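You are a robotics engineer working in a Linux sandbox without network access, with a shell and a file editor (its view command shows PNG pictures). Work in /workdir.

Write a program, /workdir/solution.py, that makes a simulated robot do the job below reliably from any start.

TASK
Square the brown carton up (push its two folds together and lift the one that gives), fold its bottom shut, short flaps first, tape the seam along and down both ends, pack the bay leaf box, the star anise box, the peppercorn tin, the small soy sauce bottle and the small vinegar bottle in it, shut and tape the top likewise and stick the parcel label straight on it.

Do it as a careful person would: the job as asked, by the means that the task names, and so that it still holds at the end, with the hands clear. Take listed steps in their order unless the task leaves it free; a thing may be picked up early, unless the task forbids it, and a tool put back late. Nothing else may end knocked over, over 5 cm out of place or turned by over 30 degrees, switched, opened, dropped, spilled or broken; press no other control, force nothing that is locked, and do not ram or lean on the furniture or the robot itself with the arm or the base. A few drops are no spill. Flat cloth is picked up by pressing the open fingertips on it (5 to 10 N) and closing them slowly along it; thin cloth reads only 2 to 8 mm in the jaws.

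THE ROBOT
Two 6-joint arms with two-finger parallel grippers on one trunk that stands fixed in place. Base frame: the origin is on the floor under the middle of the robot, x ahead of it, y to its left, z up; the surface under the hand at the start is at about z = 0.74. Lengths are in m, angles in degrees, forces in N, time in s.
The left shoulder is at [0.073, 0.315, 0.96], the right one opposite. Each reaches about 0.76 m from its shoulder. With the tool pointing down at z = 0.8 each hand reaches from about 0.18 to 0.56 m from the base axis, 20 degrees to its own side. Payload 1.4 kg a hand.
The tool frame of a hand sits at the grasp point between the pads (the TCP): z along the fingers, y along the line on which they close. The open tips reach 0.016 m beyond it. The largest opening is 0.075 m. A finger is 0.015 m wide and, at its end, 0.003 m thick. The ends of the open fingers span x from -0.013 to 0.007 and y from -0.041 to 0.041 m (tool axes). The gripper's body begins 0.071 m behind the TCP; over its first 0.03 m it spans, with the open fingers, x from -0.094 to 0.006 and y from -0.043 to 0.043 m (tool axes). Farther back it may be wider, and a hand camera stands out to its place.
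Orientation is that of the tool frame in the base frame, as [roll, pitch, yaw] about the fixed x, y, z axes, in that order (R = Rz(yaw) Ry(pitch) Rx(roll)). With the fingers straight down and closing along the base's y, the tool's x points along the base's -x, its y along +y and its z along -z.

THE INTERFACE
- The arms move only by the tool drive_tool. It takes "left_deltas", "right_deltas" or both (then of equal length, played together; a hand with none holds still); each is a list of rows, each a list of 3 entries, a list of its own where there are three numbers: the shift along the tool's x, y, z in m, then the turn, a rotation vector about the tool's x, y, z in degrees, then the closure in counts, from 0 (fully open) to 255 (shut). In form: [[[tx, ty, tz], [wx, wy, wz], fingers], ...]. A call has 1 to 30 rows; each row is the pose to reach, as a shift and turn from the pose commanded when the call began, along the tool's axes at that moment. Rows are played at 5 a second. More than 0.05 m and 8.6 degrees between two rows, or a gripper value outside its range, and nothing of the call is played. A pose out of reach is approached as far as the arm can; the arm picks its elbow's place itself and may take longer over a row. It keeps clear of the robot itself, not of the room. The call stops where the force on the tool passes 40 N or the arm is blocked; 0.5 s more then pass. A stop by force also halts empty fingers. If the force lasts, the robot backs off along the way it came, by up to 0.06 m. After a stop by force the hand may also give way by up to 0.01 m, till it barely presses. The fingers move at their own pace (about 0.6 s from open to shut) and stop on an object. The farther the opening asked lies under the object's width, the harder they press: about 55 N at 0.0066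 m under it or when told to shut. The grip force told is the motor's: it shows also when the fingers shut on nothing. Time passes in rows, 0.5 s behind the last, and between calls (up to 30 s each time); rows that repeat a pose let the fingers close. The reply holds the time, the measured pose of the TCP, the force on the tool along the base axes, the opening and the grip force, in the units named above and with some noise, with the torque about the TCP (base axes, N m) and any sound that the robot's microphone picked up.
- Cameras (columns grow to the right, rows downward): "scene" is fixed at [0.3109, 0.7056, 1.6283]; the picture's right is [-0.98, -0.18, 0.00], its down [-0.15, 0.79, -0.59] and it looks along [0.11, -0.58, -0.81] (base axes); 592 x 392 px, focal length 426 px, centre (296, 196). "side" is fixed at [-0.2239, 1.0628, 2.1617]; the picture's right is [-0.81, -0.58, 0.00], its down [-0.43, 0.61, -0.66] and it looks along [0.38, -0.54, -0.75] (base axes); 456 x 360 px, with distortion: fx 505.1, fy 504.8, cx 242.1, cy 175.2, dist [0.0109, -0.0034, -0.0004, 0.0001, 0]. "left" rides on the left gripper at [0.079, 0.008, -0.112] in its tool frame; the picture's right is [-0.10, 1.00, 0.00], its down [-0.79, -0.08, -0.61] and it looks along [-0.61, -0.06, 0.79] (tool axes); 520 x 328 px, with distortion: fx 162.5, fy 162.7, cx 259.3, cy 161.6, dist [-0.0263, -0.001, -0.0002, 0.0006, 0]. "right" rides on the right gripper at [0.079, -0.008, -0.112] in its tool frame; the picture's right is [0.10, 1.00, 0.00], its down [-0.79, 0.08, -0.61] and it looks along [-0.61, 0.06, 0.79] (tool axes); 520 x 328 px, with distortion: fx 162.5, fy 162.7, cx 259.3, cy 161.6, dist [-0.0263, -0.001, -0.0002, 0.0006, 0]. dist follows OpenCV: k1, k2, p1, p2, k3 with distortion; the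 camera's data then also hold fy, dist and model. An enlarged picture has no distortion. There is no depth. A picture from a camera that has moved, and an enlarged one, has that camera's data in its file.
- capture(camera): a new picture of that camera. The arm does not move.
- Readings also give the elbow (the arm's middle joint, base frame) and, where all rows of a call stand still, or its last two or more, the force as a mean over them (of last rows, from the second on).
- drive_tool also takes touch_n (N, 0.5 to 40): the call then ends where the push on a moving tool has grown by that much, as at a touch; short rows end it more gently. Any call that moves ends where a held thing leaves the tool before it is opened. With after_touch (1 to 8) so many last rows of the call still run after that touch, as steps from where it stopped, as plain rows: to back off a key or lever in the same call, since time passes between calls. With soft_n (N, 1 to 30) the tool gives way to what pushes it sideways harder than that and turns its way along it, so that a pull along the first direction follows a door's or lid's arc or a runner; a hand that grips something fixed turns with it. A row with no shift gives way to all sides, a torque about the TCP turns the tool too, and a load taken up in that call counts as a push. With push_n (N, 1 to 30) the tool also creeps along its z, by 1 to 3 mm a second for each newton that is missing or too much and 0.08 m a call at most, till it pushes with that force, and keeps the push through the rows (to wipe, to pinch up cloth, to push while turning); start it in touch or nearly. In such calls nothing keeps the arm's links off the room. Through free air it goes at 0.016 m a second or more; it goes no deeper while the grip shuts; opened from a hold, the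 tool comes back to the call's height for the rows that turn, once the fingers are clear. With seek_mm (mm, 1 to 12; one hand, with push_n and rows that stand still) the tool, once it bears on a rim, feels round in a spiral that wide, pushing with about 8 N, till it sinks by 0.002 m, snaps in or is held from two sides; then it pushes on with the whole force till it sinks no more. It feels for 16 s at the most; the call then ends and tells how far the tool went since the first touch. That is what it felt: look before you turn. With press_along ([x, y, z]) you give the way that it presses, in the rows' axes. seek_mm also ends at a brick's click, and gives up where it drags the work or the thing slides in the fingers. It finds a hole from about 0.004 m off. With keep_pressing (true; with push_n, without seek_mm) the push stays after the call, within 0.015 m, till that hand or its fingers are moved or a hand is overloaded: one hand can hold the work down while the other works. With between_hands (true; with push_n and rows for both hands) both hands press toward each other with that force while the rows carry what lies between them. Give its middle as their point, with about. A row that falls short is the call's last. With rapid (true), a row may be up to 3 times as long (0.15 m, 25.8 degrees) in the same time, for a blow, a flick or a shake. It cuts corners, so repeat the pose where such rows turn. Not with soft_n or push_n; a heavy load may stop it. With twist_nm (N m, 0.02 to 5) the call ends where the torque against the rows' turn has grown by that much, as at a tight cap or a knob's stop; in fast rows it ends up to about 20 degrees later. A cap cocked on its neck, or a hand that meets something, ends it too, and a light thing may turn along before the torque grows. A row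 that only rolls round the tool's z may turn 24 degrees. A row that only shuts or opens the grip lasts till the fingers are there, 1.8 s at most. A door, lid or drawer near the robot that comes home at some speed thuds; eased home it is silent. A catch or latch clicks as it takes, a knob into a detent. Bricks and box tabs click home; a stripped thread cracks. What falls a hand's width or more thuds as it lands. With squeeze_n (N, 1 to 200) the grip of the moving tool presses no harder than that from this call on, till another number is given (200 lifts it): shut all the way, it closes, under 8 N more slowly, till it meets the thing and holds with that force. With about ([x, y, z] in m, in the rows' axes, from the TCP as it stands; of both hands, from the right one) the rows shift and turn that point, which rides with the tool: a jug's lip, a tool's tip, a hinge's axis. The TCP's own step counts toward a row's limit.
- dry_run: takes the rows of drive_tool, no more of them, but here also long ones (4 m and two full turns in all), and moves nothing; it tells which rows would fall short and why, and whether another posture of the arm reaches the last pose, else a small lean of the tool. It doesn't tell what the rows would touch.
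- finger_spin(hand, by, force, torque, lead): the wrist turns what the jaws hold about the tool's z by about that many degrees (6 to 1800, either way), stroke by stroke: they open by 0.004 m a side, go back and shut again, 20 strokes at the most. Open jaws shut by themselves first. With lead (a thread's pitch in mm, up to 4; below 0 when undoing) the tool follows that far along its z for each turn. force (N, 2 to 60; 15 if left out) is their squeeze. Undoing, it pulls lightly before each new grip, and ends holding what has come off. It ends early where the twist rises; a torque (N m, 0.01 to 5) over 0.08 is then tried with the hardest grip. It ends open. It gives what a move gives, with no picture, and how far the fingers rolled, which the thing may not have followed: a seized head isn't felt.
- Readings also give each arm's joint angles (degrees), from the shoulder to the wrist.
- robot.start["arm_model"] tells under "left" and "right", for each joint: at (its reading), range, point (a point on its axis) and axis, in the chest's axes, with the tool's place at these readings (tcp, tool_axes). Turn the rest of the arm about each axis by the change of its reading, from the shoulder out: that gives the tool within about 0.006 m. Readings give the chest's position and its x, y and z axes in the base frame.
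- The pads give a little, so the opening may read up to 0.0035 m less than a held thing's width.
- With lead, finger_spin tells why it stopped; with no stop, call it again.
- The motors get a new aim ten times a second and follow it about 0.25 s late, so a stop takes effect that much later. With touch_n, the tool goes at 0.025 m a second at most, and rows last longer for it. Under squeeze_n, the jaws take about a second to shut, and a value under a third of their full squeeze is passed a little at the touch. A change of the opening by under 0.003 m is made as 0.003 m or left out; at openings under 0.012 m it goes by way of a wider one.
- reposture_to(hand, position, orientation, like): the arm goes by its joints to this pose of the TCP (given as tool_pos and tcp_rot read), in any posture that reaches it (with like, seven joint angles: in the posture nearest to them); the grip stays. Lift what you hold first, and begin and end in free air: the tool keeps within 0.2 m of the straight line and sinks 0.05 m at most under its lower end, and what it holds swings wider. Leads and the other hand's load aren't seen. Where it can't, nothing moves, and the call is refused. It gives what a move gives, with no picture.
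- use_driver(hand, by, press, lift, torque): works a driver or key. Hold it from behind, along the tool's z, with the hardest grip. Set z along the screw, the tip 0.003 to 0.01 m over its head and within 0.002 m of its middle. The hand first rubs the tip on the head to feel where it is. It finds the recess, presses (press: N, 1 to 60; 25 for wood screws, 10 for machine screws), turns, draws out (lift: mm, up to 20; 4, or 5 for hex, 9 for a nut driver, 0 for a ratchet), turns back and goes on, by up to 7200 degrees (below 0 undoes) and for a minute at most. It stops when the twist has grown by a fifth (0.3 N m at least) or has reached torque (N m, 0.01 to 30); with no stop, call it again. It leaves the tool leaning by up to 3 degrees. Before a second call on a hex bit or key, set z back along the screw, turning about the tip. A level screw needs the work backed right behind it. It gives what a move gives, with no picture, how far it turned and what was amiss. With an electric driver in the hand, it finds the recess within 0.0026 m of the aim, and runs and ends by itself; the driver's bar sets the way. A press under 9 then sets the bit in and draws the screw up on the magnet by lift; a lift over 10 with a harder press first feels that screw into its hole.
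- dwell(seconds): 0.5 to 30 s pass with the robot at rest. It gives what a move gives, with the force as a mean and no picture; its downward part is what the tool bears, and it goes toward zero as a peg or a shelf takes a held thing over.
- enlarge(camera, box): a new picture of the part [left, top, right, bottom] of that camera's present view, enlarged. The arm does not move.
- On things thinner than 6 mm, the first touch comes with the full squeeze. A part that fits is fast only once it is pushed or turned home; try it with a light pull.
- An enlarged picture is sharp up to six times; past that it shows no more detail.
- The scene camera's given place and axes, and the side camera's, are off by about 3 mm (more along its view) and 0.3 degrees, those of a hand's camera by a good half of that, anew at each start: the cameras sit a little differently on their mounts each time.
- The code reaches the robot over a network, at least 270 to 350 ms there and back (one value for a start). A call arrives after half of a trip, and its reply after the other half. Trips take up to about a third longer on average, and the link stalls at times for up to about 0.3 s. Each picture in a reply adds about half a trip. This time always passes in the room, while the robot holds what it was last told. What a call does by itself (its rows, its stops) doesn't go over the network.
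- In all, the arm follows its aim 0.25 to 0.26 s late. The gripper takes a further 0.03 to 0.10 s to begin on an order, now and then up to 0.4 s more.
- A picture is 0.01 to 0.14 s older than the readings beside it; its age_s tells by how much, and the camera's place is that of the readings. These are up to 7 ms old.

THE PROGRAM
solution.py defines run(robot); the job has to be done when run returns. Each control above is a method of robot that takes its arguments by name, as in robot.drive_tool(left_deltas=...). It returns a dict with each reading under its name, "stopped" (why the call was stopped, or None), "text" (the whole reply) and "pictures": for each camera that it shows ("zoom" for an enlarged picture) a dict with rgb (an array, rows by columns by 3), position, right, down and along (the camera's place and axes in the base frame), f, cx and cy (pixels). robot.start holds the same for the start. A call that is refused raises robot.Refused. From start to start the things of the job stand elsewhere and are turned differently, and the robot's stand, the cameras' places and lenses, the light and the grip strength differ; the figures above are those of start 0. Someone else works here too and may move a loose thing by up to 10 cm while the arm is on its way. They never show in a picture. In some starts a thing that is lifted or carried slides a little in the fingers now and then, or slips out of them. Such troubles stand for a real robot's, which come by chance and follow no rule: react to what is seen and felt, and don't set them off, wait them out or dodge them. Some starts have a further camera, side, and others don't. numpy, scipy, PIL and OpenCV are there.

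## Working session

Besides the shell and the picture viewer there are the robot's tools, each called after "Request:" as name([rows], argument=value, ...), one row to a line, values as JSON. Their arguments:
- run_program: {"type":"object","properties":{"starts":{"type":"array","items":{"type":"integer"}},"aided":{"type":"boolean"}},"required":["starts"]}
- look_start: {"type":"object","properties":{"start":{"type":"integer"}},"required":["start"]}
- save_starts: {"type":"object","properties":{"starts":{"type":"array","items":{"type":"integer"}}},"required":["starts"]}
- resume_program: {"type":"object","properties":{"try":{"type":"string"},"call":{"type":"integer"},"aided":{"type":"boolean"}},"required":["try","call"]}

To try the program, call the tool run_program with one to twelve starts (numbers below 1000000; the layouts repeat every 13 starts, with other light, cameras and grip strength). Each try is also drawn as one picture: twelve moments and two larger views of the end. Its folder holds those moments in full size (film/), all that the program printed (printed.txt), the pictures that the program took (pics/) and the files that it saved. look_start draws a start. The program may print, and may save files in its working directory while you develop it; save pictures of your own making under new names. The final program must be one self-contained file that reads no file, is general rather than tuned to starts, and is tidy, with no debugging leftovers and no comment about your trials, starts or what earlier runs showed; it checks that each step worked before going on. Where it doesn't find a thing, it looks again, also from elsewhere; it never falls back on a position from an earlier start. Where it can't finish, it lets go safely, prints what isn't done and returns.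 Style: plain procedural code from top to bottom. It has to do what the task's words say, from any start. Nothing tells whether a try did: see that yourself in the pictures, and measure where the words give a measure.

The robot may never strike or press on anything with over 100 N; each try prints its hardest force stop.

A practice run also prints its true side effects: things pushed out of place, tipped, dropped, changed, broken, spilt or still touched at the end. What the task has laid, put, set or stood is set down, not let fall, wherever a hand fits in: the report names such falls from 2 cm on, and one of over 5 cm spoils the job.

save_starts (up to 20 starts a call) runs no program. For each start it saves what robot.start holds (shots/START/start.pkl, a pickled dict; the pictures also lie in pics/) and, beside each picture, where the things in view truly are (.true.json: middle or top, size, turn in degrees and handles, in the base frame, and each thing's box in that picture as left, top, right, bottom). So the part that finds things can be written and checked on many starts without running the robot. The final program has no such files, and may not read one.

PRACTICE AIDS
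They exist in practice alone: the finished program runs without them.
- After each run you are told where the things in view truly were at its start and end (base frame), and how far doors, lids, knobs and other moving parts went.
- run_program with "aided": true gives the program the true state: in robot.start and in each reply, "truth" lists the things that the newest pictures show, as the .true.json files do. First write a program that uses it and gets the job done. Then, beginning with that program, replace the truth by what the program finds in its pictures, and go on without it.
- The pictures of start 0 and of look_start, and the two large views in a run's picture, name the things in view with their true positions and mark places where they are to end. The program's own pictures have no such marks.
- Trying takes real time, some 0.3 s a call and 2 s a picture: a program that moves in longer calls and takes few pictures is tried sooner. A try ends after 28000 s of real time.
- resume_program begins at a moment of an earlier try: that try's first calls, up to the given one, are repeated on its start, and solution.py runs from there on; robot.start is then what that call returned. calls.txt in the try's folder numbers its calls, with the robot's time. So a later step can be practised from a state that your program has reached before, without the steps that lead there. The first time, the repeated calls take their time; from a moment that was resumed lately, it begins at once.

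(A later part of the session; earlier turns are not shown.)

```bash
cd /workdir; cat new/e_things.py new/f_shapes.py new/g_room.py
```

```text
# ---------------------------------------------------------------- finding the coloured things

def patch(colour, middle, u, v, step=0.005):
    """Probes (place, normal, area, colour) on a rectangle with half sides u and v; it faces along u x v."""
    a, b = (np.linspace(-1, 1, 2 * max(2, round(2 * np.linalg.norm(w) / step)) + 1)[1::2] for w in (u, v))
    places = (middle + a[:, None, None] * u + b[:, None] * v).reshape(-1, 3)
    normal = np.cross(u, v)
    return np.column_stack([places, np.tile([*unit(normal), 4 * np.linalg.norm(normal) / len(places), COLOURS.index(colour)], (len(places), 1))])


def brick(colour, low, high, faces="xXyYZ", step=0.005):
    middle, half = (np.array(high) + low) / 2, np.diag(np.subtract(high, low)) / 2
    parts = []
    for face in faces:
        k, sign = "xyz".index(face.lower()), 1 if face.isupper() else -1
        parts.append(patch(colour, middle + sign * half[k], sign * half[(k + 1) % 3], half[(k + 2) % 3], step))
    return np.vstack(parts)


def frame_of(colour, low, high, wide, z=0.0):
    """Probes on a flat band round a rectangle."""
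    (x0, y0), (x1, y1) = low, high
    sides = [(x0 - wide, y0, x0, y1), (x1, y0, x1 + wide, y1), (x0, y0 - wide, x1, y0), (x0, y1, x1, y1 + wide)]
    return np.vstack([brick(colour, [a, b, z - 0.001], [c, d, z], "Z", 0.008) for a, b, c, d in sides])


def turned(profile, middle=NONE, step=0.004):
    """Probes on a turned shape; its profile is a list of (colour, radius, height, next radius, next height), going up and in."""
    rows = []
    for colour, r0, z0, r1, z1 in profile:
        length = math.hypot(r1 - r0, z1 - z0)
        rings = max(1, round(length / step))
        for s in (np.arange(rings) + 0.5) / rings:
            r, z = r0 + s * (r1 - r0), z0 + s * (z1 - z0)
            n = max(5, round(2 * math.pi * r / step))
            for a in (np.arange(n) + s * rings) * 360 / n:
                out = np.array([cos(a), sin(a), 0])
                rows.append([*(middle + r * out + z * UP), *((out * (z1 - z0) + UP * (r0 - r1)) / length), 2 * math.pi * r / n * length / rings, COLOURS.index(colour)])
    return np.array(rows)


def spice_box(colour, size):
    x, y, z = np.array(size) / 2
    return np.vstack([brick(colour, [-x, -y, -z], [x, y, z], "xXyYz"), brick(colour, [-x, y / 2, 0], [x, y, z], "Z"), brick("bright", [-x, -y, 0], [x, y / 2, z], "Z")])


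def weighed(probes, factor):
    return probes * [1, 1, 1, 1, 1, 1, factor, 1]


def bottle(cap, contents):
    body = [("white", 0.022, 0.005, 0.022, 0.039), (cap, 0.022, 0.039, 0.022, 0.046), (contents, 0.022, 0.047, 0.02, 0.058), (contents, 0.02, 0.058, 0.0135, 0.066)]
    return np.vstack([turned(body, -0.0405 * UP), weighed(turned([(cap, 0.0125, 0.067, 0.0125, 0.081), (cap, 0.0125, 0.081, 0, 0.081)], -0.0405 * UP, 0.003), 4)])


COLOURS = ["bright", "white", "green", "blue", "red", "orange", "roll", "purple", "dark", "wood", "table", "other"]
GOODS = {
    "bay leaf box": dict(size=np.array([0.048, 0.085, 0.032]), round=False, probes=spice_box("green", [0.048, 0.085, 0.032])),
    "star anise box": dict(size=np.array([0.045, 0.065, 0.04]), round=False, probes=spice_box("orange", [0.045, 0.065, 0.04])),
    "peppercorn tin": dict(size=np.array([0.05, 0.05, 0.056]), round=True, probes=turned(
        [("white", 0.024, 0.004, 0.024, 0.036), ("dark", 0.024, 0.038, 0.024, 0.043), ("white", 0.025, 0.045, 0.025, 0.056), ("white", 0.025, 0.056, 0, 0.056),
         ("other", 0.035, 0.064, 0.029, 0.056)], -0.028 * UP)),
    "small soy sauce bottle": dict(size=np.array([0.044, 0.044, 0.081]), round=True, probes=bottle("green", "dark")),
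    "small vinegar bottle": dict(size=np.array([0.044, 0.044, 0.081]), round=True, probes=bottle("blue", "wood"))}
HUB = np.array([0.039, 0.01, 0.0])
GUN_PROBES = np.vstack([brick("red", [-0.1535, -0.028, -0.018], [-0.03, -0.006, 0.018], "xyYZ", 0.006),
                        turned([("red", 0.037, 0.028, 0, 0.028), ("roll", 0.053, -0.022, 0.053, 0.025), ("roll", 0.053, 0.025, 0.04, 0.025)], HUB, 0.006)])
LABEL_PROBES = brick("bright", [-0.038, -0.057, -0.001], [0.038, 0.057, 0], "Z")
FEEDER_PROBES = np.vstack([brick("dark", [-0.058, -0.026, -0.075], [0.058, 0.082, 0], "xXY", 0.012), brick("dark", [-0.058, 0.059, -0.01], [0.058, 0.082, 0], "Z"),
                           brick("dark", [-0.058, -0.026, -0.01], [-0.04, 0.059, 0], "Z"), brick("dark", [0.04, -0.026, -0.01], [0.058, 0.059, 0], "Z")])
TRAY_PROBES = np.vstack([frame_of("purple", [-0.08, -0.14], [0.08, 0.14], 0.013), frame_of("wood", [-0.1, -0.16], [0.1, 0.16], 0.008)])
BOARD = pose(NONE, aim([-sin(60), 0, cos(60)], UP))
BOARD_PROBES = np.vstack([frame_of("white", [-0.2, 0.012], [0.2, 0.293], 0.012), frame_of("other", [-0.212, 0], [0.212, 0.305], 0.02),
                          weighed(brick("white", [-0.2, 0, -0.001], [0.2, 0.3, 0], "Z", 0.02), 0.3)])
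TABLE_GRID = np.stack([*np.meshgrid(np.arange(0.3, 0.75, 0.01), np.arange(-0.6, 0.65, 0.01))], -1).reshape(-1, 2)


def ramp(value, none, full):
    return np.clip((value - none) / (full - none), 0, 1)


def colours(picture):
    """For each of the colours a map from -1 (not this colour) to 1; the table's wood is the standard for hue and brightness."""
    if "colours" not in picture:
        logs = np.log(cv2.GaussianBlur(picture["rgb"].astype(np.float32), (0, 0), 0.7) + 8)
        hues = np.dstack([logs[..., 0] - logs[..., 1], logs[..., 2] - logs[..., 1], logs.mean(2)])
        spots = np.column_stack([TABLE_GRID, np.full(len(TABLE_GRID), TABLE)])
        wood = sample(hues, project(picture, spots[in_sight(picture, spots)])[0])
        wood = wood[(np.abs(wood[:, 0] - 0.28) < 0.17) & (np.abs(wood[:, 1] + 0.39) < 0.17)]
        known = S.setdefault("wood", {})
        if len(wood) > 150:
            known[picture["camera"]] = np.r_[np.median(wood[:, :2], 0), np.percentile(wood[:, 2], 60)]
        a, b, light = (hues - known.get(picture["camera"], [0.27, -0.39, 4.8])).astype(np.float32).transpose(2, 0, 1)
        grey = ramp(np.hypot(a + 0.18, b - 0.29), 0.25, 0.14)
        maps = dict(
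            bright=ramp(light, -0.1, 0.2) * ramp(b - a, 0.12, 0.25), white=grey * ramp(light, -0.85, -0.5),
            green=ramp(a, -0.25, -0.38) * ramp(b + a, 0.05, -0.1), blue=ramp(b, 0.42, 0.55) * ramp(a, -0.15, -0.28),
            red=ramp(a, 0.15, 0.3) * ramp(a + b, 0.25, 0.45) * ramp(b - a, 0.15, 0), orange=ramp(a, 0.08, 0.2) * ramp(b, 0.25, 0.1),
            roll=ramp(a - b, 0.2, 0.45), purple=ramp(b, 0.38, 0.52) * ramp(a, -0.2, -0.08),
            dark=ramp(light, -0.1, -0.35) * ramp(b, 0, 0.12) * ramp(b, 0.58, 0.45), wood=ramp(np.hypot(a, b), 0.26, 0.14))
        maps["table"] = maps["wood"] * ramp(light, -0.65, -0.4)
        maps["other"] = 1 - maps["white"] * ramp(light, -0.3, 0)
        picture["colours"] = np.vstack([2 * maps[name] - 1 for name in COLOURS]).astype(np.float32)
    return picture["colours"]


def fineness(picture, place):
    """How much a picture counts for something at this place, by its pixels to the millimetre."""
    return min(picture["f"] / project(picture, place)[1] / 1000, 1.2) ** 2


def colour_match(picture, probes, T):
    """How well a picture agrees with a thing's probes at each of many poses, from -1 to 1; what is hidden counts as 0."""
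    turn = T[:, :3, :3].transpose(0, 2, 1)
    places = T[:, None, :3, 3] + probes[:, :3] @ turn
    uv, distance = project(picture, places)
    facing = ((probes[:, 3:6] @ turn) * (picture["T"][:3, 3] - places)).sum(-1) / distance
    weight = probes[:, 6] * np.maximum(facing - 0.1, 0)
    seen = sample(picture["sight"], uv, cv2.INTER_NEAREST) > distance + 0.01
    uv[..., 1] += probes[:, 7] * len(picture["rgb"])
    return (weight * seen * sample(colours(picture), uv)).sum(1) / (weight.sum(1) + 0.03 * probes[:, 6].sum())


def best_of(score, guess, spread, rounds=7, n=150):
    """Improves a guess of some numbers by trying many near it; returns them with their score."""
    dice, guess, cover = np.random.default_rng(0), np.array(guess, float), np.diag(np.square(spread))
    for _ in range(rounds):
        tries = dice.multivariate_normal(guess, cover, n)
        tries[0] = guess
        good = tries[np.argsort(-score(tries))[:n // 8]]
        guess, cover = good.mean(0), 0.25 * cover + np.cov(good.T)
    return guess, score(guess[None])[0]


def flat_poses(numbers, z):
    return pose(np.column_stack([numbers[:, :2], np.full(len(numbers), z)]), rot(UP, numbers[:, 2]))


def lattice(low, high, step, yaws):
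    return np.stack(np.meshgrid(np.arange(low[0], high[0], step), np.arange(low[1], high[1], step), yaws), -1).reshape(-1, 3)


def peaks(numbers, scores, count, gap):
    """The best few of many poses that are not beside one another."""
    picks, scores = [], scores.copy()
    for _ in range(count):
        picks.append(numbers[scores.argmax()])
        scores[np.linalg.norm((numbers - picks[-1])[:, :3] * [1, 1, 0.0008], axis=1) < gap] = -9
    return picks


def find(pictures, probes, z, low, high, yaws, step=0.012, rest=np.eye(4)):
    """The pose (x, y and yaw within bounds) at which a thing best fits the pictures, and how well it fits the best of them."""
    few, numbers = probes[np.random.default_rng(0).choice(len(probes), 100, p=probes[:, 6] / probes[:, 6].sum())], lattice(low, high, step, yaws)
    few[:, 6] = 1
    places = np.column_stack([numbers[::37, :2], np.full(len(numbers[::37]), z)])
    pictures = sorted(pictures, key=lambda picture: -in_sight(picture, places).mean() * fineness(picture, places.mean(0)) ** 0.5)[:8]
    rough = sum(np.concatenate([colour_match(picture, few, T @ rest) for T in np.array_split(flat_poses(numbers, z), 1 + len(numbers) // 4000)]) for picture in pictures)
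    results = []
    for start in peaks(numbers, rough, 3, 2 * step):
        weights = np.array([fineness(picture, [*start[:2], z]) for picture in pictures])
        used = np.argsort(-weights * [max(colour_match(picture, probes, flat_poses(start[None], z) @ rest)[0] + 0.3, 0.01) for picture in pictures])[:4]

        def score(tries):
            return sum(weights[k] * colour_match(pictures[k], probes[::1 + len(probes) // 500], flat_poses(tries, z) @ rest) for k in used) / weights[used].sum()

        results.append(best_of(score, start, [0.6 * step, 0.6 * step, 8 if len(yaws) > 1 else 0.01]))
    numbers = max(results, key=lambda result: result[1])[0]
    T = flat_poses(numbers[None], z) @ rest
    return T[0], max(colour_match(picture, probes, T)[0] for picture in pictures)


# ---------------------------------------------------------------- the table and the flat carton, seen from above

CELL, CORNER = 0.002, np.array([0.1, -0.9])
CELLS = CORNER + CELL * np.stack(np.meshgrid(np.arange(340), np.arange(720), indexing="ij"), -1)


def from_above(pictures, z, values):
    """The mean, over the pictures that see each cell of a level, of values(picture, the cells' pixels, which of them are seen); and its weight."""
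    places, total, weights = np.dstack([CELLS, np.full(CELLS.shape[:2], z)]), 0, 0
    for picture in pictures:
        uv, distance = project(picture, places)
        seen = (sample(picture["sight"], uv, cv2.INTER_NEAREST) > distance + 0.01).astype(np.float32)
        weight = seen * np.minimum(picture["f"] * (picture["T"][2, 3] - z) / distance ** 2 / 600, 1) ** 2
        total, weights = total + weight * values(picture, uv, seen), weights + weight
    return (total / (weights + 0.01)).astype(np.float32), weights


def table_edges(pictures):
    """The x of the table's near edge and the y of its right edge."""
    bare = from_above(pictures, TABLE, lambda picture, uv, seen: sample(colours(picture), uv + [0, COLOURS.index("table") * len(picture["rgb"])]))[0]
    x, y = CELLS[:, 0, 0], CELLS[0, :, 1]
    near = x[np.cumsum(np.percentile(bare[:, np.abs(y) < 0.45], 60, axis=1) - 0.3).argmin()]
    return near, y[np.cumsum(np.percentile(bare[(x > near + 0.02) & (x < near + 0.45)], 85, axis=0) - 0.3).argmin()]


def dark_lines(picture, uv, seen):
    light = seen * np.log(sample(picture["rgb"][..., 0].astype(np.float32), uv) + 8)
    wide, narrow = (cv2.GaussianBlur(light, (0, 0), size) / (cv2.GaussianBlur(seen, (0, 0), size) + 1e-4) for size in (4, 0.8))
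    return np.clip(wide - narrow, -0.15, 0.15)


def find_flat(pictures, low, high):
    """The flat carton by its outline, creases and slots: a frame under the middle of its lower long wall, and how clearly it shows."""
    lines = from_above(pictures, TABLE + 0.008, dark_lines)[0]
    dark, busy = np.clip(lines / 0.03, -1, 1), np.minimum(cv2.blur(np.abs(lines), (5, 5)) / 0.02, 1)
    lengthwise = np.vstack([np.linspace([x, 0.1, 0], [x, -0.25, 0], 14) for x in (-0.126, -HALF[2], HALF[2], 0.126)])
    crosswise = np.vstack([np.linspace([-0.12, y, 0], [0.12, y, 0], 12) for y in (0.11, -0.038, -0.042, -0.26)])
    plain = np.array([[x, y, 0] for x in (-0.09, -0.02, 0.02, 0.09) for y in (0.08, 0.035, -0.01, -0.07, -0.12, -0.17, -0.22)])

    def score(tries):
        T = flat_poses(tries, 0)
        return sum(weight * sample(image, ((T[:, None, :2, 3] + P @ T[:, :2, :3].transpose(0, 2, 1) - CORNER) / CELL)[..., ::-1]).mean(1)
                   for weight, image, P in ((0.55, dark, lengthwise), (0.55, dark, crosswise), (-0.4, busy, plain)))

    tries = lattice(low, high, 0.004, np.arange(-24, 25, 2))
    starts = peaks(tries, np.concatenate([score(part) for part in np.array_split(tries, 30)]), 3, 0.03)
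    _, (_, second), (numbers, best) = sorted((best_of(score, start, [0.003, 0.003, 1.5]) for start in starts), key=lambda result: result[1])
    return flat_poses(numbers[None], TABLE)[0], best + 2 * (best - second)


# ---------------------------------------------------------------- the shapes of carton and tape gun

HALF = np.array([0.075, 0.11, 0.0505])
CARD, FLAP, SHORT_FLAP = 0.0035, 0.076, 0.0735
FLAPS = {"left": Y, "right": -Y, "far": X, "near": -X}
OPEN = dict.fromkeys(FLAPS, 0.0)
SHUT = dict.fromkeys(FLAPS, 90.0)
ON_FLAPS, ON_SIDE, ON_BOTTOM = HALF[2] + FLAP, HALF[0] + CARD, HALF[2] + CARD


def flap_frame(name, angle, end=1):
    """A frame on a flap's hinge, in the carton's frame: x along the hinge, y out of the flap's outer face, z toward its free edge."""
    out, up = FLAPS[name], end * UP
    z, y = cos(angle) * up - sin(angle) * out, cos(angle) * out + sin(angle) * up
    return pose(out * HALF + up * (HALF[2] - CARD * (name in HANDS)), np.column_stack([np.cross(y, z), y, z]))


def panels(upper, lower):
    """The walls and flaps of the squared carton, by name, each as a frame and two corners."""
    parts = {}
    for name in FLAPS:
        wide, long, inset = (HALF[0], SHORT_FLAP, CARD) if name in HANDS else (HALF[1], FLAP, 0)
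        parts[name + " wall"] = flap_frame(name, 0), [-wide, 0, 2 * (inset - HALF[2])], [wide, CARD, 0]
        parts[name] = flap_frame(name, upper[name]), [0.003 - wide, 0, 0], [wide - 0.003, CARD, long]
        parts[name + " below"] = flap_frame(name, lower[name], -1), [0.003 - wide, 0, 0], [wide - 0.003, CARD, long]
    return parts


def carton_blocks(B, upper, lower, but=()):
    return [block(B @ F, low, high) for name, (F, low, high) in panels(upper, lower).items() if name not in but]


def flap_grip(name, angle, along, slant, flip, deep, tilt=0.0):
    """The tool's pose, in the carton's frame, for pinching a flap with fingers that slant along its free edge."""
    R = rot(X, -tilt) @ aim([-sin(slant), 0, -cos(slant)], flip * Y)
    return flap_frame(name, angle) @ pose([along, CARD / 2, FLAP - deep], R)


def tipped(xy, yaw, tip, lift=0.0, closed=ON_FLAPS):
    """The carton resting on the table, from lying with its upper flaps toward the robot (tip 0) to standing (tip 90)."""
    return pose([*xy, TABLE + closed * sin(tip) + ON_SIDE * cos(tip) + lift], rot(UP, yaw) @ rot(Y, tip - 90))


ROLLER, ROLLER_RADIUS = np.array([0.1415, -0.0505, 0.0]), 0.012
GUN_WEIGHT, GUN_MIDDLE, GUN_LYING = 4.0, np.array([0.02, 0.0, 0.0]), TABLE + 0.029
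GUN_BALLS = np.vstack([beads([-0.14, -0.017, 0], [-0.04, -0.017, 0], 0.017), [[*(HUB + 0.027 * rot(UP, a)[0]), 0.029] for a in range(0, 360, 60)],
                       beads(ROLLER - 0.017 * UP, ROLLER + 0.017 * UP, ROLLER_RADIUS, n=3), beads([0.105, -0.025, -0.011], [0.105, -0.025, 0.011], 0.018, n=2)])
CARRYING = pose([-0.066, -0.017, -0.003], leaning(0, 30))
WORKING = pose([-0.066, -0.017, -0.003], leaning(0, 10, 180))


def gun_blocks(G):
    return [block(G, [-0.1535, -0.028, -0.018], [-0.026, -0.006, 0.018]), block(G, [-0.03, -0.045, -0.029], [0.092, 0.063, 0.029]),
            block(G, [0.09, -0.063, -0.029], [0.154, -0.01, 0.029])]


def rolling(y, z, slope):
    """The gun, in the carton's frame, with its roller over the seam at y and z and its handle rising at a slope toward +y."""
    R = rot(UP, -90) @ rot(Y, slope) @ rot(X, 90)
    return pose([0, y, z] - R @ ROLLER, R)


# ---------------------------------------------------------------- the room

def room(*but):
    """Blocks that fill what stands in the room, except for the things named; a flap's name leaves out that flap."""
    things, (near, right) = S["things"], S["edges"]
    blocks = [block(pose(), [near, -1.2, 0.6], [1.2, 1.2, TABLE]), block(things["board"], [-0.212, 0, -0.1], [0.212, 0.305, 0.003]),
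              block(pose(), [near + 0.1, right - 0.06, 0], [1.2, -2, 2]), block(pose(), [near + 0.1, right + 1.33, 0], [1.2, 2, 2]),
              block(things["feeder"], [-0.06, -0.028, -0.075], [0.06, 0.085, -0.001])]
    if "label" not in but and "label" in things:
        blocks.append(block(things["label"], [-0.038, -0.057, -0.002], [0.038, 0, 0]))
    if "gun" not in but and "gun" in things:
        blocks += gun_blocks(things["gun"])
    if "carton" not in but and S["upper"]:
        blocks += carton_blocks(things["carton"], S["upper"], S["lower"], but)
    elif "carton" not in but:
        blocks.append(block(things["carton"], [-0.127, -0.26, 0], [0.127, 0.11, 0.008]))
    return blocks + [block(things[name], -good["size"] / 2, good["size"] / 2) for name, good in GOODS.items() if name in things and name not in but]


def glance(place, radius=0.2, hands=HANDS):
    """Pictures of a place from the fixed cameras and from those hands that see it."""
    pictures = [look(camera, place, radius) for camera in S["whole"]]
    for hand in hands:
        lens = here(hand) @ pose(LENS)
        if unit(place - lens[:3, 3]) @ lens[:3, :3] @ [-0.61, 0, 0.79] > 0.55:
            pictures.append(look(hand))
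    return pictures


def search(name, pictures, near=None, within=0.13):
    """A thing's pose and whether it shows clearly; it is sought near a place if one is given."""
    low, high = ((0.25, -0.7), (0.8, 0.75)) if near is None else (near[:2] - within, near[:2] + within)
    if name == "carton":
        T, score = find_flat(pictures, np.maximum(low, (0.3, -0.15)), np.minimum(high, (0.66, 0.4)))
    elif name == "board":
        T, score = find(pictures, BOARD_PROBES, TABLE + 0.005, (0.52, -0.3), (0.85, 0.25), np.arange(-18, 19, 6), 0.02, BOARD)
    elif name == "gun":
        T, score = find(pictures, GUN_PROBES, GUN_LYING, low, high, np.arange(-180, 180, 15), 0.02)
    elif name == "label":
        T, score = find(pictures, np.vstack([LABEL_PROBES, weighed(FEEDER_PROBES, 0.3)]), TABLE + 0.075, low, high, np.arange(-140, -39, 10), 0.016)
    elif name == "tray":
        T, score = find(pictures, TRAY_PROBES, TABLE + 0.012, low, high, np.arange(0, 180, 10), 0.02)
    else:
        good = GOODS[name]
        T, score = find(pictures, good["probes"], TABLE + 0.004 + good["size"][2] / 2, low, high,
                        [0] if good["round"] else np.arange(-180, 180, 15), 0.008 if good["round"] else 0.012)
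    log("  seen", name, T[:3, 3], round(yaw_of(T)), round(score, 2), true_miss(name, T))  #dbg
    return T, score > 0.4


def find_all(pictures):
    things = S["things"]
    for name in ["carton", "board", "gun", "label", "tray", *GOODS]:
        near = things["tray"][:3, 3] if name in GOODS else None
        things[name], clear = search(name, pictures, near, 0.15)
        if not clear:
            things[name], clear = search(name, glance(things[name][:3, 3], 0.3) + pictures, near, 0.2)
        if not clear:
            raise Trouble(f"the {name} is not to be seen")
    things["feeder"] = things["label"]
    S["edges"] = table_edges(pictures)


def survey():
    open_cameras()
    pictures, rows = measure_arms()
    S.update(survey=([{key: picture[key] for key in ("camera", "given", "read")} for picture in pictures], rows), upper=None, lower=None)
    for hand in HANDS:
        travel(hand, rest_pose(hand), [block(pose(), [0.2, -1, 0.6], [1.2, 1, 0.85])])
    pictures += [look(camera, np.array([0.48, y, TABLE]), 0.22) for camera in S["whole"] for y in (-0.35, 0.0, 0.4)] + [look(hand) for hand in HANDS]
    find_all(pictures)


def look_again(name, hands=HANDS):
    """Finds a thing anew near where it was last seen; tells whether it has stayed there."""
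    before, pictures = S["things"][name], []
    for radius in (0.25 if name == "carton" else 0.2, 0.33):
        pictures += glance(before[:3, 3], radius, hands)
        T, clear = search(name, pictures, before[:3, 3])
        if clear:
            S["things"][name], S["last seen in"] = T, pictures
            distance, angle = apart(before, T)
            return distance < 0.02 and angle < 12
    raise Trouble(f"the {name} is not to be seen")


def best_grip(hand, grips, stops, opening, flaw=0, **options):
    """Of many tool poses in a thing's frame, the one with most room at all stops (the thing's pose, blocks, balls), and that room."""
    score = np.min([ease(hand, T @ grips, blocks, balls, opening, **options) for T, blocks, balls in stops], 0)
    k = (score - flaw).argmax()
    return k, score[k]
```

```bash
cd /workdir; cat new/h_gun.py new/i_open.py new/j_flaps.py
```

```text
# ---------------------------------------------------------------- taking the tape gun and laying it down

def take_gun(grip):
    """Grips the lying gun by its handle and lifts it; returns where it lay."""
    for _ in range(4):
        travel("right", backed(S["things"]["gun"] @ grip, 0.085), room(), 0.06)
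        if not look_again("gun", ["right"]):
            continue
        T = S["things"]["gun"] @ grip
        go("right", backed(T, 0.04), step=0.02)
        settle("right", backed(T, 0.04))
        go("right", told("right") @ pose([0, 0, 0.04]), step=0.015)
        jaws("right", 0.0, squeeze_n=200)
        if 0.018 < width("right") < 0.026:
            G = S["things"].pop("gun")
            S["load"]["right"], S["weight"]["right"] = carried(inv(grip), GUN_BALLS), (GUN_WEIGHT, apply(inv(grip), GUN_MIDDLE))
            log("  gun grip", mm((inv(G) @ here("right"))[:3, 3] - grip[:3, 3]), rotvec(T[:3, :3].T @ here("right")[:3, :3]).round(1), width("right"))  #dbg
            S["told"]["right"] = T
            go("right", moved(T, 0.01 * UP), moved(T, 0.05 * UP), step=0.015)
            return G
        jaws("right", 0.06)
        go("right", backed(T, 0.085))
    raise Trouble("the tape gun could not be gripped")


def lay_gun(G, grip):
    T = G @ grip
    travel("right", moved(T, 0.05 * UP), room())
    go("right", moved(T, 0.012 * UP), step=0.015)
    settle("right", moved(T, 0.012 * UP), 1)
    S["load"]["right"], S["weight"]["right"] = None, (0, NONE)
    go("right", moved(told("right"), -0.014 * UP), step=0.004)
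    jaws("right", 0.06)
    go("right", backed(told("right"), 0.08), step=0.02)
    S["things"]["gun"] = G


def parking_place():
    """A place out of the way where the gun lies so that it can be gripped both for carrying and for work."""
    (near, right), C = S["edges"], S["things"]["carton"]
    G = flat_poses(lattice((near + 0.02, right + 0.05), (0.6, 0.0), 0.02, np.arange(-180, 180, 10)), GUN_LYING)
    balls = G[:, None, :3, 3] + GUN_BALLS[:, :3] @ G[:, :3, :3].transpose(0, 2, 1)
    hub, blocks = G[:, :3, 3] + G[:, :3, :3] @ HUB, room("gun")
    clear = (gaps(balls, blocks[1:] + [block(C, [-0.18, -0.4, 0], [0.14, 0.11, 0.1])]) - GUN_BALLS[:, 3]).min(1)
    aside = np.linalg.norm(balls[..., :2] - [0.46, C[1, 3] - 0.08], axis=2).min(1)
    inside = np.minimum(hub[:, 0] - near, hub[:, 1] - right - 0.02)
    score = np.minimum(np.minimum(clear / 0.035, (inside - 0.03) / 0.04), 1)
    G, score, aside, inside = (v[score > min(0.3, score.max() - 0.1)] for v in (G, score, aside, inside))
    for T in (G @ CARRYING, G @ WORKING, backed(G @ WORKING, 0.085)):
        score = np.minimum(score, ease("right", T, blocks, (), 0.06) / 0.8)
    k = (score + np.minimum(aside, 0.42) / 0.3 + inside).argmax()
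    log("  parking", G[k, :2, 3], round(yaw_of(G[k])), "score", score[k].round(2), "aside", aside[k].round(2))  #dbg
    return G[k]


def park_gun():
    S["gun's home"] = take_gun(CARRYING)
    lay_gun(parking_place(), CARRYING)


def return_gun():
    take_gun(CARRYING)
    lay_gun(S["gun's home"], CARRYING)


# ---------------------------------------------------------------- squaring the carton up and standing it up

FOLD_AXES = {"left": aim([0.3, -0.9, -1], [0, 1, -0.9]), "right": aim([0.3, 0.65, -1], [0, 1, 0.65])}


def beside_fold(hand, y, z):
    return S["things"]["carton"] @ tip_at([-0.02, y, z], FOLD_AXES[hand])


def feel_table():
    """Rests the shut fingertips on the table beside both folds, and puts the arms' measure right by it; returns how high the tips read."""
    outside = {"left": 0.135, "right": -0.287}
    for _ in range(4):
        for hand in ("right", "left"):
            travel(hand, beside_fold(hand, outside[hand], 0.045), room(), 0.0)
        if look_again("carton"):
            break
    for z in (-0.012, -0.022, -0.032):
        together({hand: [beside_fold(hand, outside[hand], z)] for hand in HANDS}, 0.008)
        if all(tip_of(hand)[2] > TABLE + z + 0.008 for hand in HANDS):
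            break
    together({hand: [beside_fold(hand, outside[hand], tip_of(hand)[2] - TABLE - 0.006)] for hand in HANDS}, 0.008)
    log("  touched", z, *[mm(tip_height(here(hand)) - TABLE) for hand in HANDS])  #dbg
    solve_flaws(*S["survey"], [(hand, read_pose(hand), TABLE) for hand in HANDS])
    S["told"] = {hand: truly(hand, S["sent"][hand]) for hand in HANDS}
    pictures = [dict(picture, T=camera_pose(picture)) for picture in S["last seen in"]]
    S["things"]["carton"] = search("carton", pictures, S["things"]["carton"][:3, 3], 0.02)[0]
    return {hand: tip_of(hand)[2] - TABLE for hand in HANDS}


def keep_heights(heights, shifts=dict.fromkeys(HANDS, NONE), tries=1):
    """Shifts the hands and brings their fingertips to these heights above the table."""
    for _ in range(tries):
        misses = {hand: TABLE + heights[hand] - tip_of(hand)[2] for hand in HANDS}
        if tries > 1 and max(map(abs, misses.values())) < 0.0005:
            break
        together({hand: [moved(told(hand), shifts[hand] + misses[hand] * UP)] for hand in HANDS}, 0.005)


def fold_arc(R, angle):
    """The right tool, which met the flat carton's fold at R, where that fold is when the walls have opened by an angle."""
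    C = S["things"]["carton"]
    shift = 0.15 * (1 - cos(angle)) * C[:3, 1] + (0.15 * sin(angle) - 0.017 * min(angle / 90, 1)) * UP
    return pose(R[:3, 3] + shift, rot(C[:3, 0], 0.3 * min(angle, 70)) @ R[:3, :3])


def break_fold(ground, height, force):
    """Pushes the folds together, the right one at a height, and lifts that one; tells how it went and where both tools met the folds."""
    across, heights = S["things"]["carton"][:3, 1], {"left": ground["left"] - 0.0005, "right": ground["right"] + height}
    together({"left": [beside_fold("left", 0.128, heights["left"])], "right": [beside_fold("right", -0.28, heights["right"])]}, 0.008)
    keep_heights(heights, tries=6)
    for _ in range(4):
        keep_heights(heights, {"left": -0.006 * across, "right": 0.008 * across})
    keep_heights(heights, tries=5)
    L, R = here("left"), here("right")

    def span():
        return np.linalg.norm(tip_of("left") - tip_of("right"))

    def squeeze(angle, push):
        together({"left": [pushing("left", L, -0.85 * push * across - 2 * UP)], "right": [pushing("right", fold_arc(R, angle), push * (across - 0.05 * UP))]}, 0.008)
        log("  squeeze", angle, push, mm(tip_of("right") - apply(R, TIP)), mm(tip_of("left") - apply(L, TIP)), "span", mm(span()), truth_line())  #dbg

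    flat = span()
    log("  at folds", *[mm(apply(inv(S["things"]["carton"]), tip_of(hand))) for hand in HANDS], "want", mm(heights["right"]), "span", mm(flat))  #dbg
    outcome = "over" if flat < 0.362 else None
    for angle, push in ((0, 7), (7, 12), (10, force), (22, 0.8 * force), (34, 8)):
        if outcome is None:
            squeeze(angle, push)
            outcome = "over" if flat - span() > 0.012 + angle / 2000 else None
    if outcome is None and flat - span() > 0.011:
        return "open", L, R
    R = moved(R, 0.02 * UP * (outcome == "over"))
    together({"left": [pushing("left", L, -4 * across - 2 * UP)], "right": [pushing("right", R, 3 * across)]}, 0.008)
    together({"left": [L, beside_fold("left", 0.135, 0.02)], "right": [R, beside_fold("right", -0.287, 0.025)]}, 0.008)
    return outcome, L, R


def square_up():
    """Opens the flat carton and leans it far over the other way until its creases keep it square."""
    ground, height, force = feel_table(), 0.0095, 17
    for _ in range(8):
        outcome, L, R = break_fold(ground, height, force)
        if outcome == "open":
            break
        height, force = (height - 0.0015, force) if outcome == "over" else (height + 0.001, 23)
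        look_again("carton")
    else:
        raise Trouble("the carton does not open")
    C = S["things"]["carton"]
    ahead, across = C[:3, 0], C[:3, 1]
    angles = np.linspace(37, 122, 26)
    play({"right": [pushing("right", fold_arc(R, a), max(3, 8 - a / 20) * rot(ahead, -24) @ across) for a in angles],
          "left": [pushing("left", tip_at(apply(L, TIP), rot(ahead, -np.clip(a - 60, 0, 12)) @ L[:3, :3]), -4 * across - 3 * UP) for a in angles]})
    log("  over", mm(tip_of("right") - apply(fold_arc(R, angles[-1]), TIP)), truth_line("over"))  #dbg
    for _ in range(4):
        wait(30)
    play({"right": [fold_arc(R, a) for a in range(115, 50, -6)], "left": [moved(here("left"), 0.003 * k * (across + 1.5 * UP)) for k in range(11)]})
    S["upper"], S["lower"] = dict(OPEN), dict(OPEN)
    S["things"]["carton"] = tipped(apply(C, [0, (inv(C) @ L @ pose(TIP))[1, 3] - 0.113, 0])[:2], yaw_of(C), 0)
    log("  square", truth_line("square"))  #dbg


def stand_up(closed):
    """Hooks the lying carton's highest flap, tips the carton onto its other end and stands it where its flaps can be folded."""
    find_carton()
    B, W = S["things"]["carton"], folding_place(closed)
    options = [(along, slant, flip, tilt) for along in (-0.03, 0, 0.03, 0.06) for slant in (0, 15, 30, 45, 60) for flip in (1, -1) for tilt in (20, 30, 40)]

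    def carton(tip, hooked):
        pivot = B[:2, 3] + B[:2, :2] @ [0, 0] - B[:2, 2] * (closed - closed * cos(tip) + ON_SIDE * sin(tip))
        share = np.clip((tip - hooked) / (90 - hooked), 0, 1)
        share = share * share * (3 - 2 * share)
        yaw = math.degrees(math.atan2(-B[1, 2], -B[0, 2]))
        return tipped(pivot + share * (W[:2, 3] - pivot), yaw + share * (yaw_of(W) - yaw), tip, 0.012 * min(1, 5 * share), closed)

    choices = []
    for hand in HANDS:
        s, blocks = -SIDE[hand], room("carton")
        loose = np.array([flap_grip("far", 0, s * along, s * slant, flip, 0.014, tilt) for along, slant, flip, tilt in options])
        tight = np.array([flap_grip("far", 0, s * along, s * slant, flip, 0.014) for along, slant, flip, _ in options])
        score = np.min([ease(hand, T, blocks + carton_blocks(B, S["upper"], S["lower"], ["far"]), (), 0.05) for T in (B @ loose, backed(B @ loose, 0.06))]
                       + [ease(hand, carton(tip, 30) @ tight, blocks) for tip in (45, 60, 75, 90)], 0)
        choices += [(min(room_left, 0.8) - option[3] / 150 - abs(option[0]) * 2 - option[1] / 400, hand, option, room_left) for option, room_left in zip(options, score)]
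    _, hand, (along, slant, flip, tilt), score = max(choices)
    log("  stand-up", hand, along, slant, flip, tilt, round(score, 2))  #dbg

    def grip(tip):
        return carton(tip, tilt) @ flap_grip("far", 0, -SIDE[hand] * along, -SIDE[hand] * slant, flip, 0.014, max(tilt - tip, 0))

    travel(OTHER[hand], rest_pose(OTHER[hand]), room())
    travel(hand, backed(grip(0), 0.06), room(), 0.05)
    settle(hand, backed(grip(0), 0.06))
    go(hand, told(hand) @ pose([0, 0, 0.06]), step=0.012)
    log("  at flap", mm(tip_of(hand) - apply(grip(0), TIP)), truth_line("at flap"))  #dbg
    for tip in range(10, tilt + 1, 10):
        S["opening"][hand] = 0.012 + 0.04 * sin(tilt - tip) / cos(tilt - tip)
        go(hand, grip(tip - 5), grip(tip), step=0.012)
    log("  hooked", truth_line("hooked"))  #dbg
    jaws(hand, 0.0, squeeze_n=20)
    if not 0.0015 < width(hand) < 0.006:
        raise Trouble("the carton's flap was missed")
    play({hand: [grip(tip) for tip in np.linspace(tilt, 90, 22)[1:]]})
    go(hand, moved(told(hand), -0.014 * UP), step=0.004)
    jaws(hand, 0.03)
    go(hand, backed(told(hand), 0.055), step=0.02)
    S["things"]["carton"] = W
    log("  stood", truth_line("stood"))  #dbg


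# ---------------------------------------------------------------- folding the flaps

SHORT_GRIPS = {hand: flap_grip(hand, 0, 0, -30 * SIDE[hand], SIDE[hand], 0.015) for hand in HANDS}
PAD_GAP = 0.04


def pad_pose(hand, angle, off=0.001):
    """The tool, in the carton's frame, with the pad of its outer finger on the short flap of its side."""
    s = SIDE[hand]
    lean = np.interp(angle, [95, 145], [22, 8]) if hand == "left" else 34
    R = aim([0.13, -s * sin(lean), -cos(lean)], Y)
    place = apply(flap_frame(hand, angle), [-0.028 * s, CARD + off, np.interp(angle, [90, 140], [0.053, 0.043])])
    return tip_at(place, R, TIP + s * PAD_GAP / 2 * Y)


def corner_grip(name, angle, slant):
    """The left hand, in the carton's frame, pinching a long flap at its left corner."""
    s = 1 if name == "near" else -1
    return flap_grip(name, angle, 0.092 * s, slant * s, -s, 0.02)


def best_place(needs, height, yaws, further=None):
    """Where the standing carton leaves most room for tool poses in its frame, each as (hand, pose, opening, load); also that room.

    The best few places are also judged by the function further."""
    near, blocks = S["edges"][0], room("carton")
    B = flat_poses(lattice((0.34, -0.16), (0.55, 0.21), 0.0125, yaws), TABLE + height)
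    rim = np.vstack([np.linspace([s * 0.08, -0.115, 0], [s * 0.08, 0.115, 0], 7) for s in (-1, 0, 1)]) + (0.012 - height) * UP
    rim = B[:, None, :3, 3] + rim @ B[:, :3, :3].transpose(0, 2, 1)
    score = np.minimum((rim[..., 0].min(1) - near) / 0.025, np.minimum(gaps(rim, blocks[1:]).min(1) / 0.04, 1))
    total = score.copy()
    for hand, T, opening, load in needs:
        B, score, total = (v[score >= min(0.15, score.max())] for v in (B, score, total))
        own = ease(hand, B @ T, blocks, (), opening, load)
        score, total = np.minimum(score, own), total + own
    bonus = 0.5 * total / (1 + len(needs))
    if further:
        few = np.argsort(-score - bonus)[:150:5]
        B, score, bonus = B[few], np.minimum(score[few], [further(T) for T in B[few]]), bonus[few]
    k = (score + bonus).argmax()
    log("  place", B[k, :2, 3], round(yaw_of(B[k])), "score", score[k].round(2))  #dbg
    return B[k], score[k]


def folding_needs(slant):
    needs = [(hand, T, PAD_GAP, None) for hand in HANDS for T in (SHORT_GRIPS[hand], backed(SHORT_GRIPS[hand], 0.055), pad_pose(hand, 0), pad_pose(hand, 98))]
    needs += [("left", corner_grip(name, angle, slant), 0.004, None) for name in ("far", "near") for angle in (78, 0, 45)]
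    return needs + [("left", pad_pose("left", 150), PAD_GAP, None), ("left", backed(corner_grip("near", 0, slant), 0.05), 0.04, None)]


def folding_place(height):
    places = {slant: best_place(folding_needs(slant), height, np.arange(-10, 46, 5)) for slant in (80, 70)}
    S["slant"] = max(places, key=lambda slant: places[slant][1] + slant / 100)
    return places[S["slant"]][0]


def pinch(grips, squeeze):
    """Grips flaps of the standing carton, given for each hand as the tool's pose in the carton's frame."""
    for _ in range(5):
        for hand, grip in grips.items():
            travel(hand, backed(S["things"]["carton"] @ grip, 0.06), room(), 0.045)
        if not find_carton("pinch"):
            continue
        goals = {hand: S["things"]["carton"] @ grip for hand, grip in grips.items()}
        together({hand: [backed(T, 0.045), backed(T, 0.004)] for hand, T in goals.items()}, 0.012)
        for hand, T in goals.items():
            settle(hand, T, 4)
        S["opening"].update(dict.fromkeys(grips, 0.0))
        play({hand: [told(hand)] * 2 for hand in grips}, squeeze_n=squeeze)
        log("  pinch", *[(hand, width(hand), mm(tip_of(hand) - apply(T, TIP))) for hand, T in goals.items()], truth_line())  #dbg
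        if all(0.0015 < width(hand) < 0.006 for hand in grips):
            return
        let_flaps_go(grips, 0.045)
    raise Trouble("a flap of the carton could not be gripped")


def let_flaps_go(hands, opening):
    S["opening"].update(dict.fromkeys(hands, opening))
    play({hand: [told(hand)] * 2 for hand in hands})
    together({hand: [backed(told(hand), 0.06)] for hand in hands}, 0.015)


def push_short_flap(hand, angles, held):
    """Folds the short flap that a hand pinches with the pad of its outer finger, while the other hand holds the carton at the pose held."""
    B = S["things"]["carton"]
    jaws(hand, PAD_GAP)
    go(hand, B @ pad_pose(hand, 0, 0.019), step=0.012)
    S["trim"][hand] = NONE
    for angle in angles:
        force = -np.interp(angle, [0, 12, 40, 75, 100, 140], [0, 1.5, 6.5, 6.5, 5, 5.5]) * (B @ flap_frame(hand, angle))[:3, 1]
        misses = servo({hand: effort(B @ pad_pose(hand, angle), force), OTHER[hand]: effort(held, -2 * UP - force * (X + Y), free=UP)})
        if angle in (48, angles[-1]): log("  push", hand, angle, *[mm(m) for m in misses.values()], truth_line())  #dbg
    S["upper"][hand] = 90


def pinch_long_flap(name):
    """Pinches a long flap at its left corner; returns the tool's pose in that flap's frame."""
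    grip = corner_grip(name, 0, S["slant"])
    pinch({"left": grip}, 55)
    B, F = S["things"]["carton"], flap_frame(name, 0)
    miss = (B @ F)[:3, :3].T @ (here("left")[:3, 3] - (B @ grip)[:3, 3])
    S["things"]["carton"] = moved(B, miss[1] * (B @ F)[:3, 1])
    return moved(inv(F) @ grip, miss * (X + UP))


def roll_long_flap(name, grip, angles, most=0):
    """Turns the long flap that the left hand pinches through angles, pressing the carton down; most is how far it has been bent before."""
    path = []
    for angle in angles:
        most, F = max(most, angle), S["things"]["carton"] @ flap_frame(name, angle)
        moment = max(0, min(0.4, 0.015 * most) - 0.0125 * (most - angle))
        path.append(pushing("left", F @ grip, -18 * moment * UP, F[:3, 0] * moment * (1 - 18 * grip[2, 3] * sin(angle))))
    play({"left": path})
    log("  roll", name, angle, mm(here("left")[:3, 3] - (F @ grip)[:3, 3]), rotvec((F @ grip)[:3, :3].T @ here("left")[:3, :3]).round(), truth_line())  #dbg
    S["upper"][name] = angle


def crease_long_flap(name, grip, start):
    roll_long_flap(name, grip, np.arange(start, 81, 2.5))
    wait(10)
    roll_long_flap(name, grip, np.arange(76, 45, -3), 80)


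def fold_flaps(height):
    """Folds the standing carton's upper short flaps in and creases the long ones, which stay half shut, and takes it to where it is taped."""
    find_carton("fold")
    W, then_to = folding_place(height), taping_place(height)
    pinch(SHORT_GRIPS, 30)
    for T in line(S["things"]["carton"], W, 0.02, 5.0) + [W]:
        servo({hand: effort(T @ SHORT_GRIPS[hand], -1.5 * UP, free=UP) for hand in HANDS})
    S["things"]["carton"] = W
    log("  placed", mm(W[:3, 3]), round(yaw_of(W)), truth_line("placed"))  #dbg
    push_short_flap("left", (0, 12, 24, 36, 48, 62, 76, 90, 105, 120, 134, 146, 150), W @ SHORT_GRIPS["right"])
    wait(12)
    together({"left": [W @ pad_pose("left", angle) for angle in (120, 95, 70)] + [backed(W @ pad_pose("left", 70), 0.06)],
              "right": [W @ SHORT_GRIPS["right"]]}, 0.015)
    grip = pinch_long_flap("far")
    push_short_flap("right", (0, 12, 24, 36, 48, 62, 76, 90, 100), S["things"]["carton"] @ flap_frame("far", 0) @ grip)
    roll_long_flap("far", grip, np.arange(2.5, 46, 2.5))
    go("right", backed(told("right"), 0.09), step=0.015)
    travel("right", rest_pose("right"), room())
    crease_long_flap("far", grip, 47.5)
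    let_flaps_go(["left"], 0.025)
    grip = pinch_long_flap("near")
    crease_long_flap("near", grip, 2.5)
    play({"left": [T @ flap_frame("near", 46) @ grip for T in line(S["things"]["carton"], then_to, 0.008, 2.5)]})
    S["things"]["carton"] = then_to
    let_flaps_go(["left"], 0.025)
    log("  folded", truth_line("folded"))  #dbg
```

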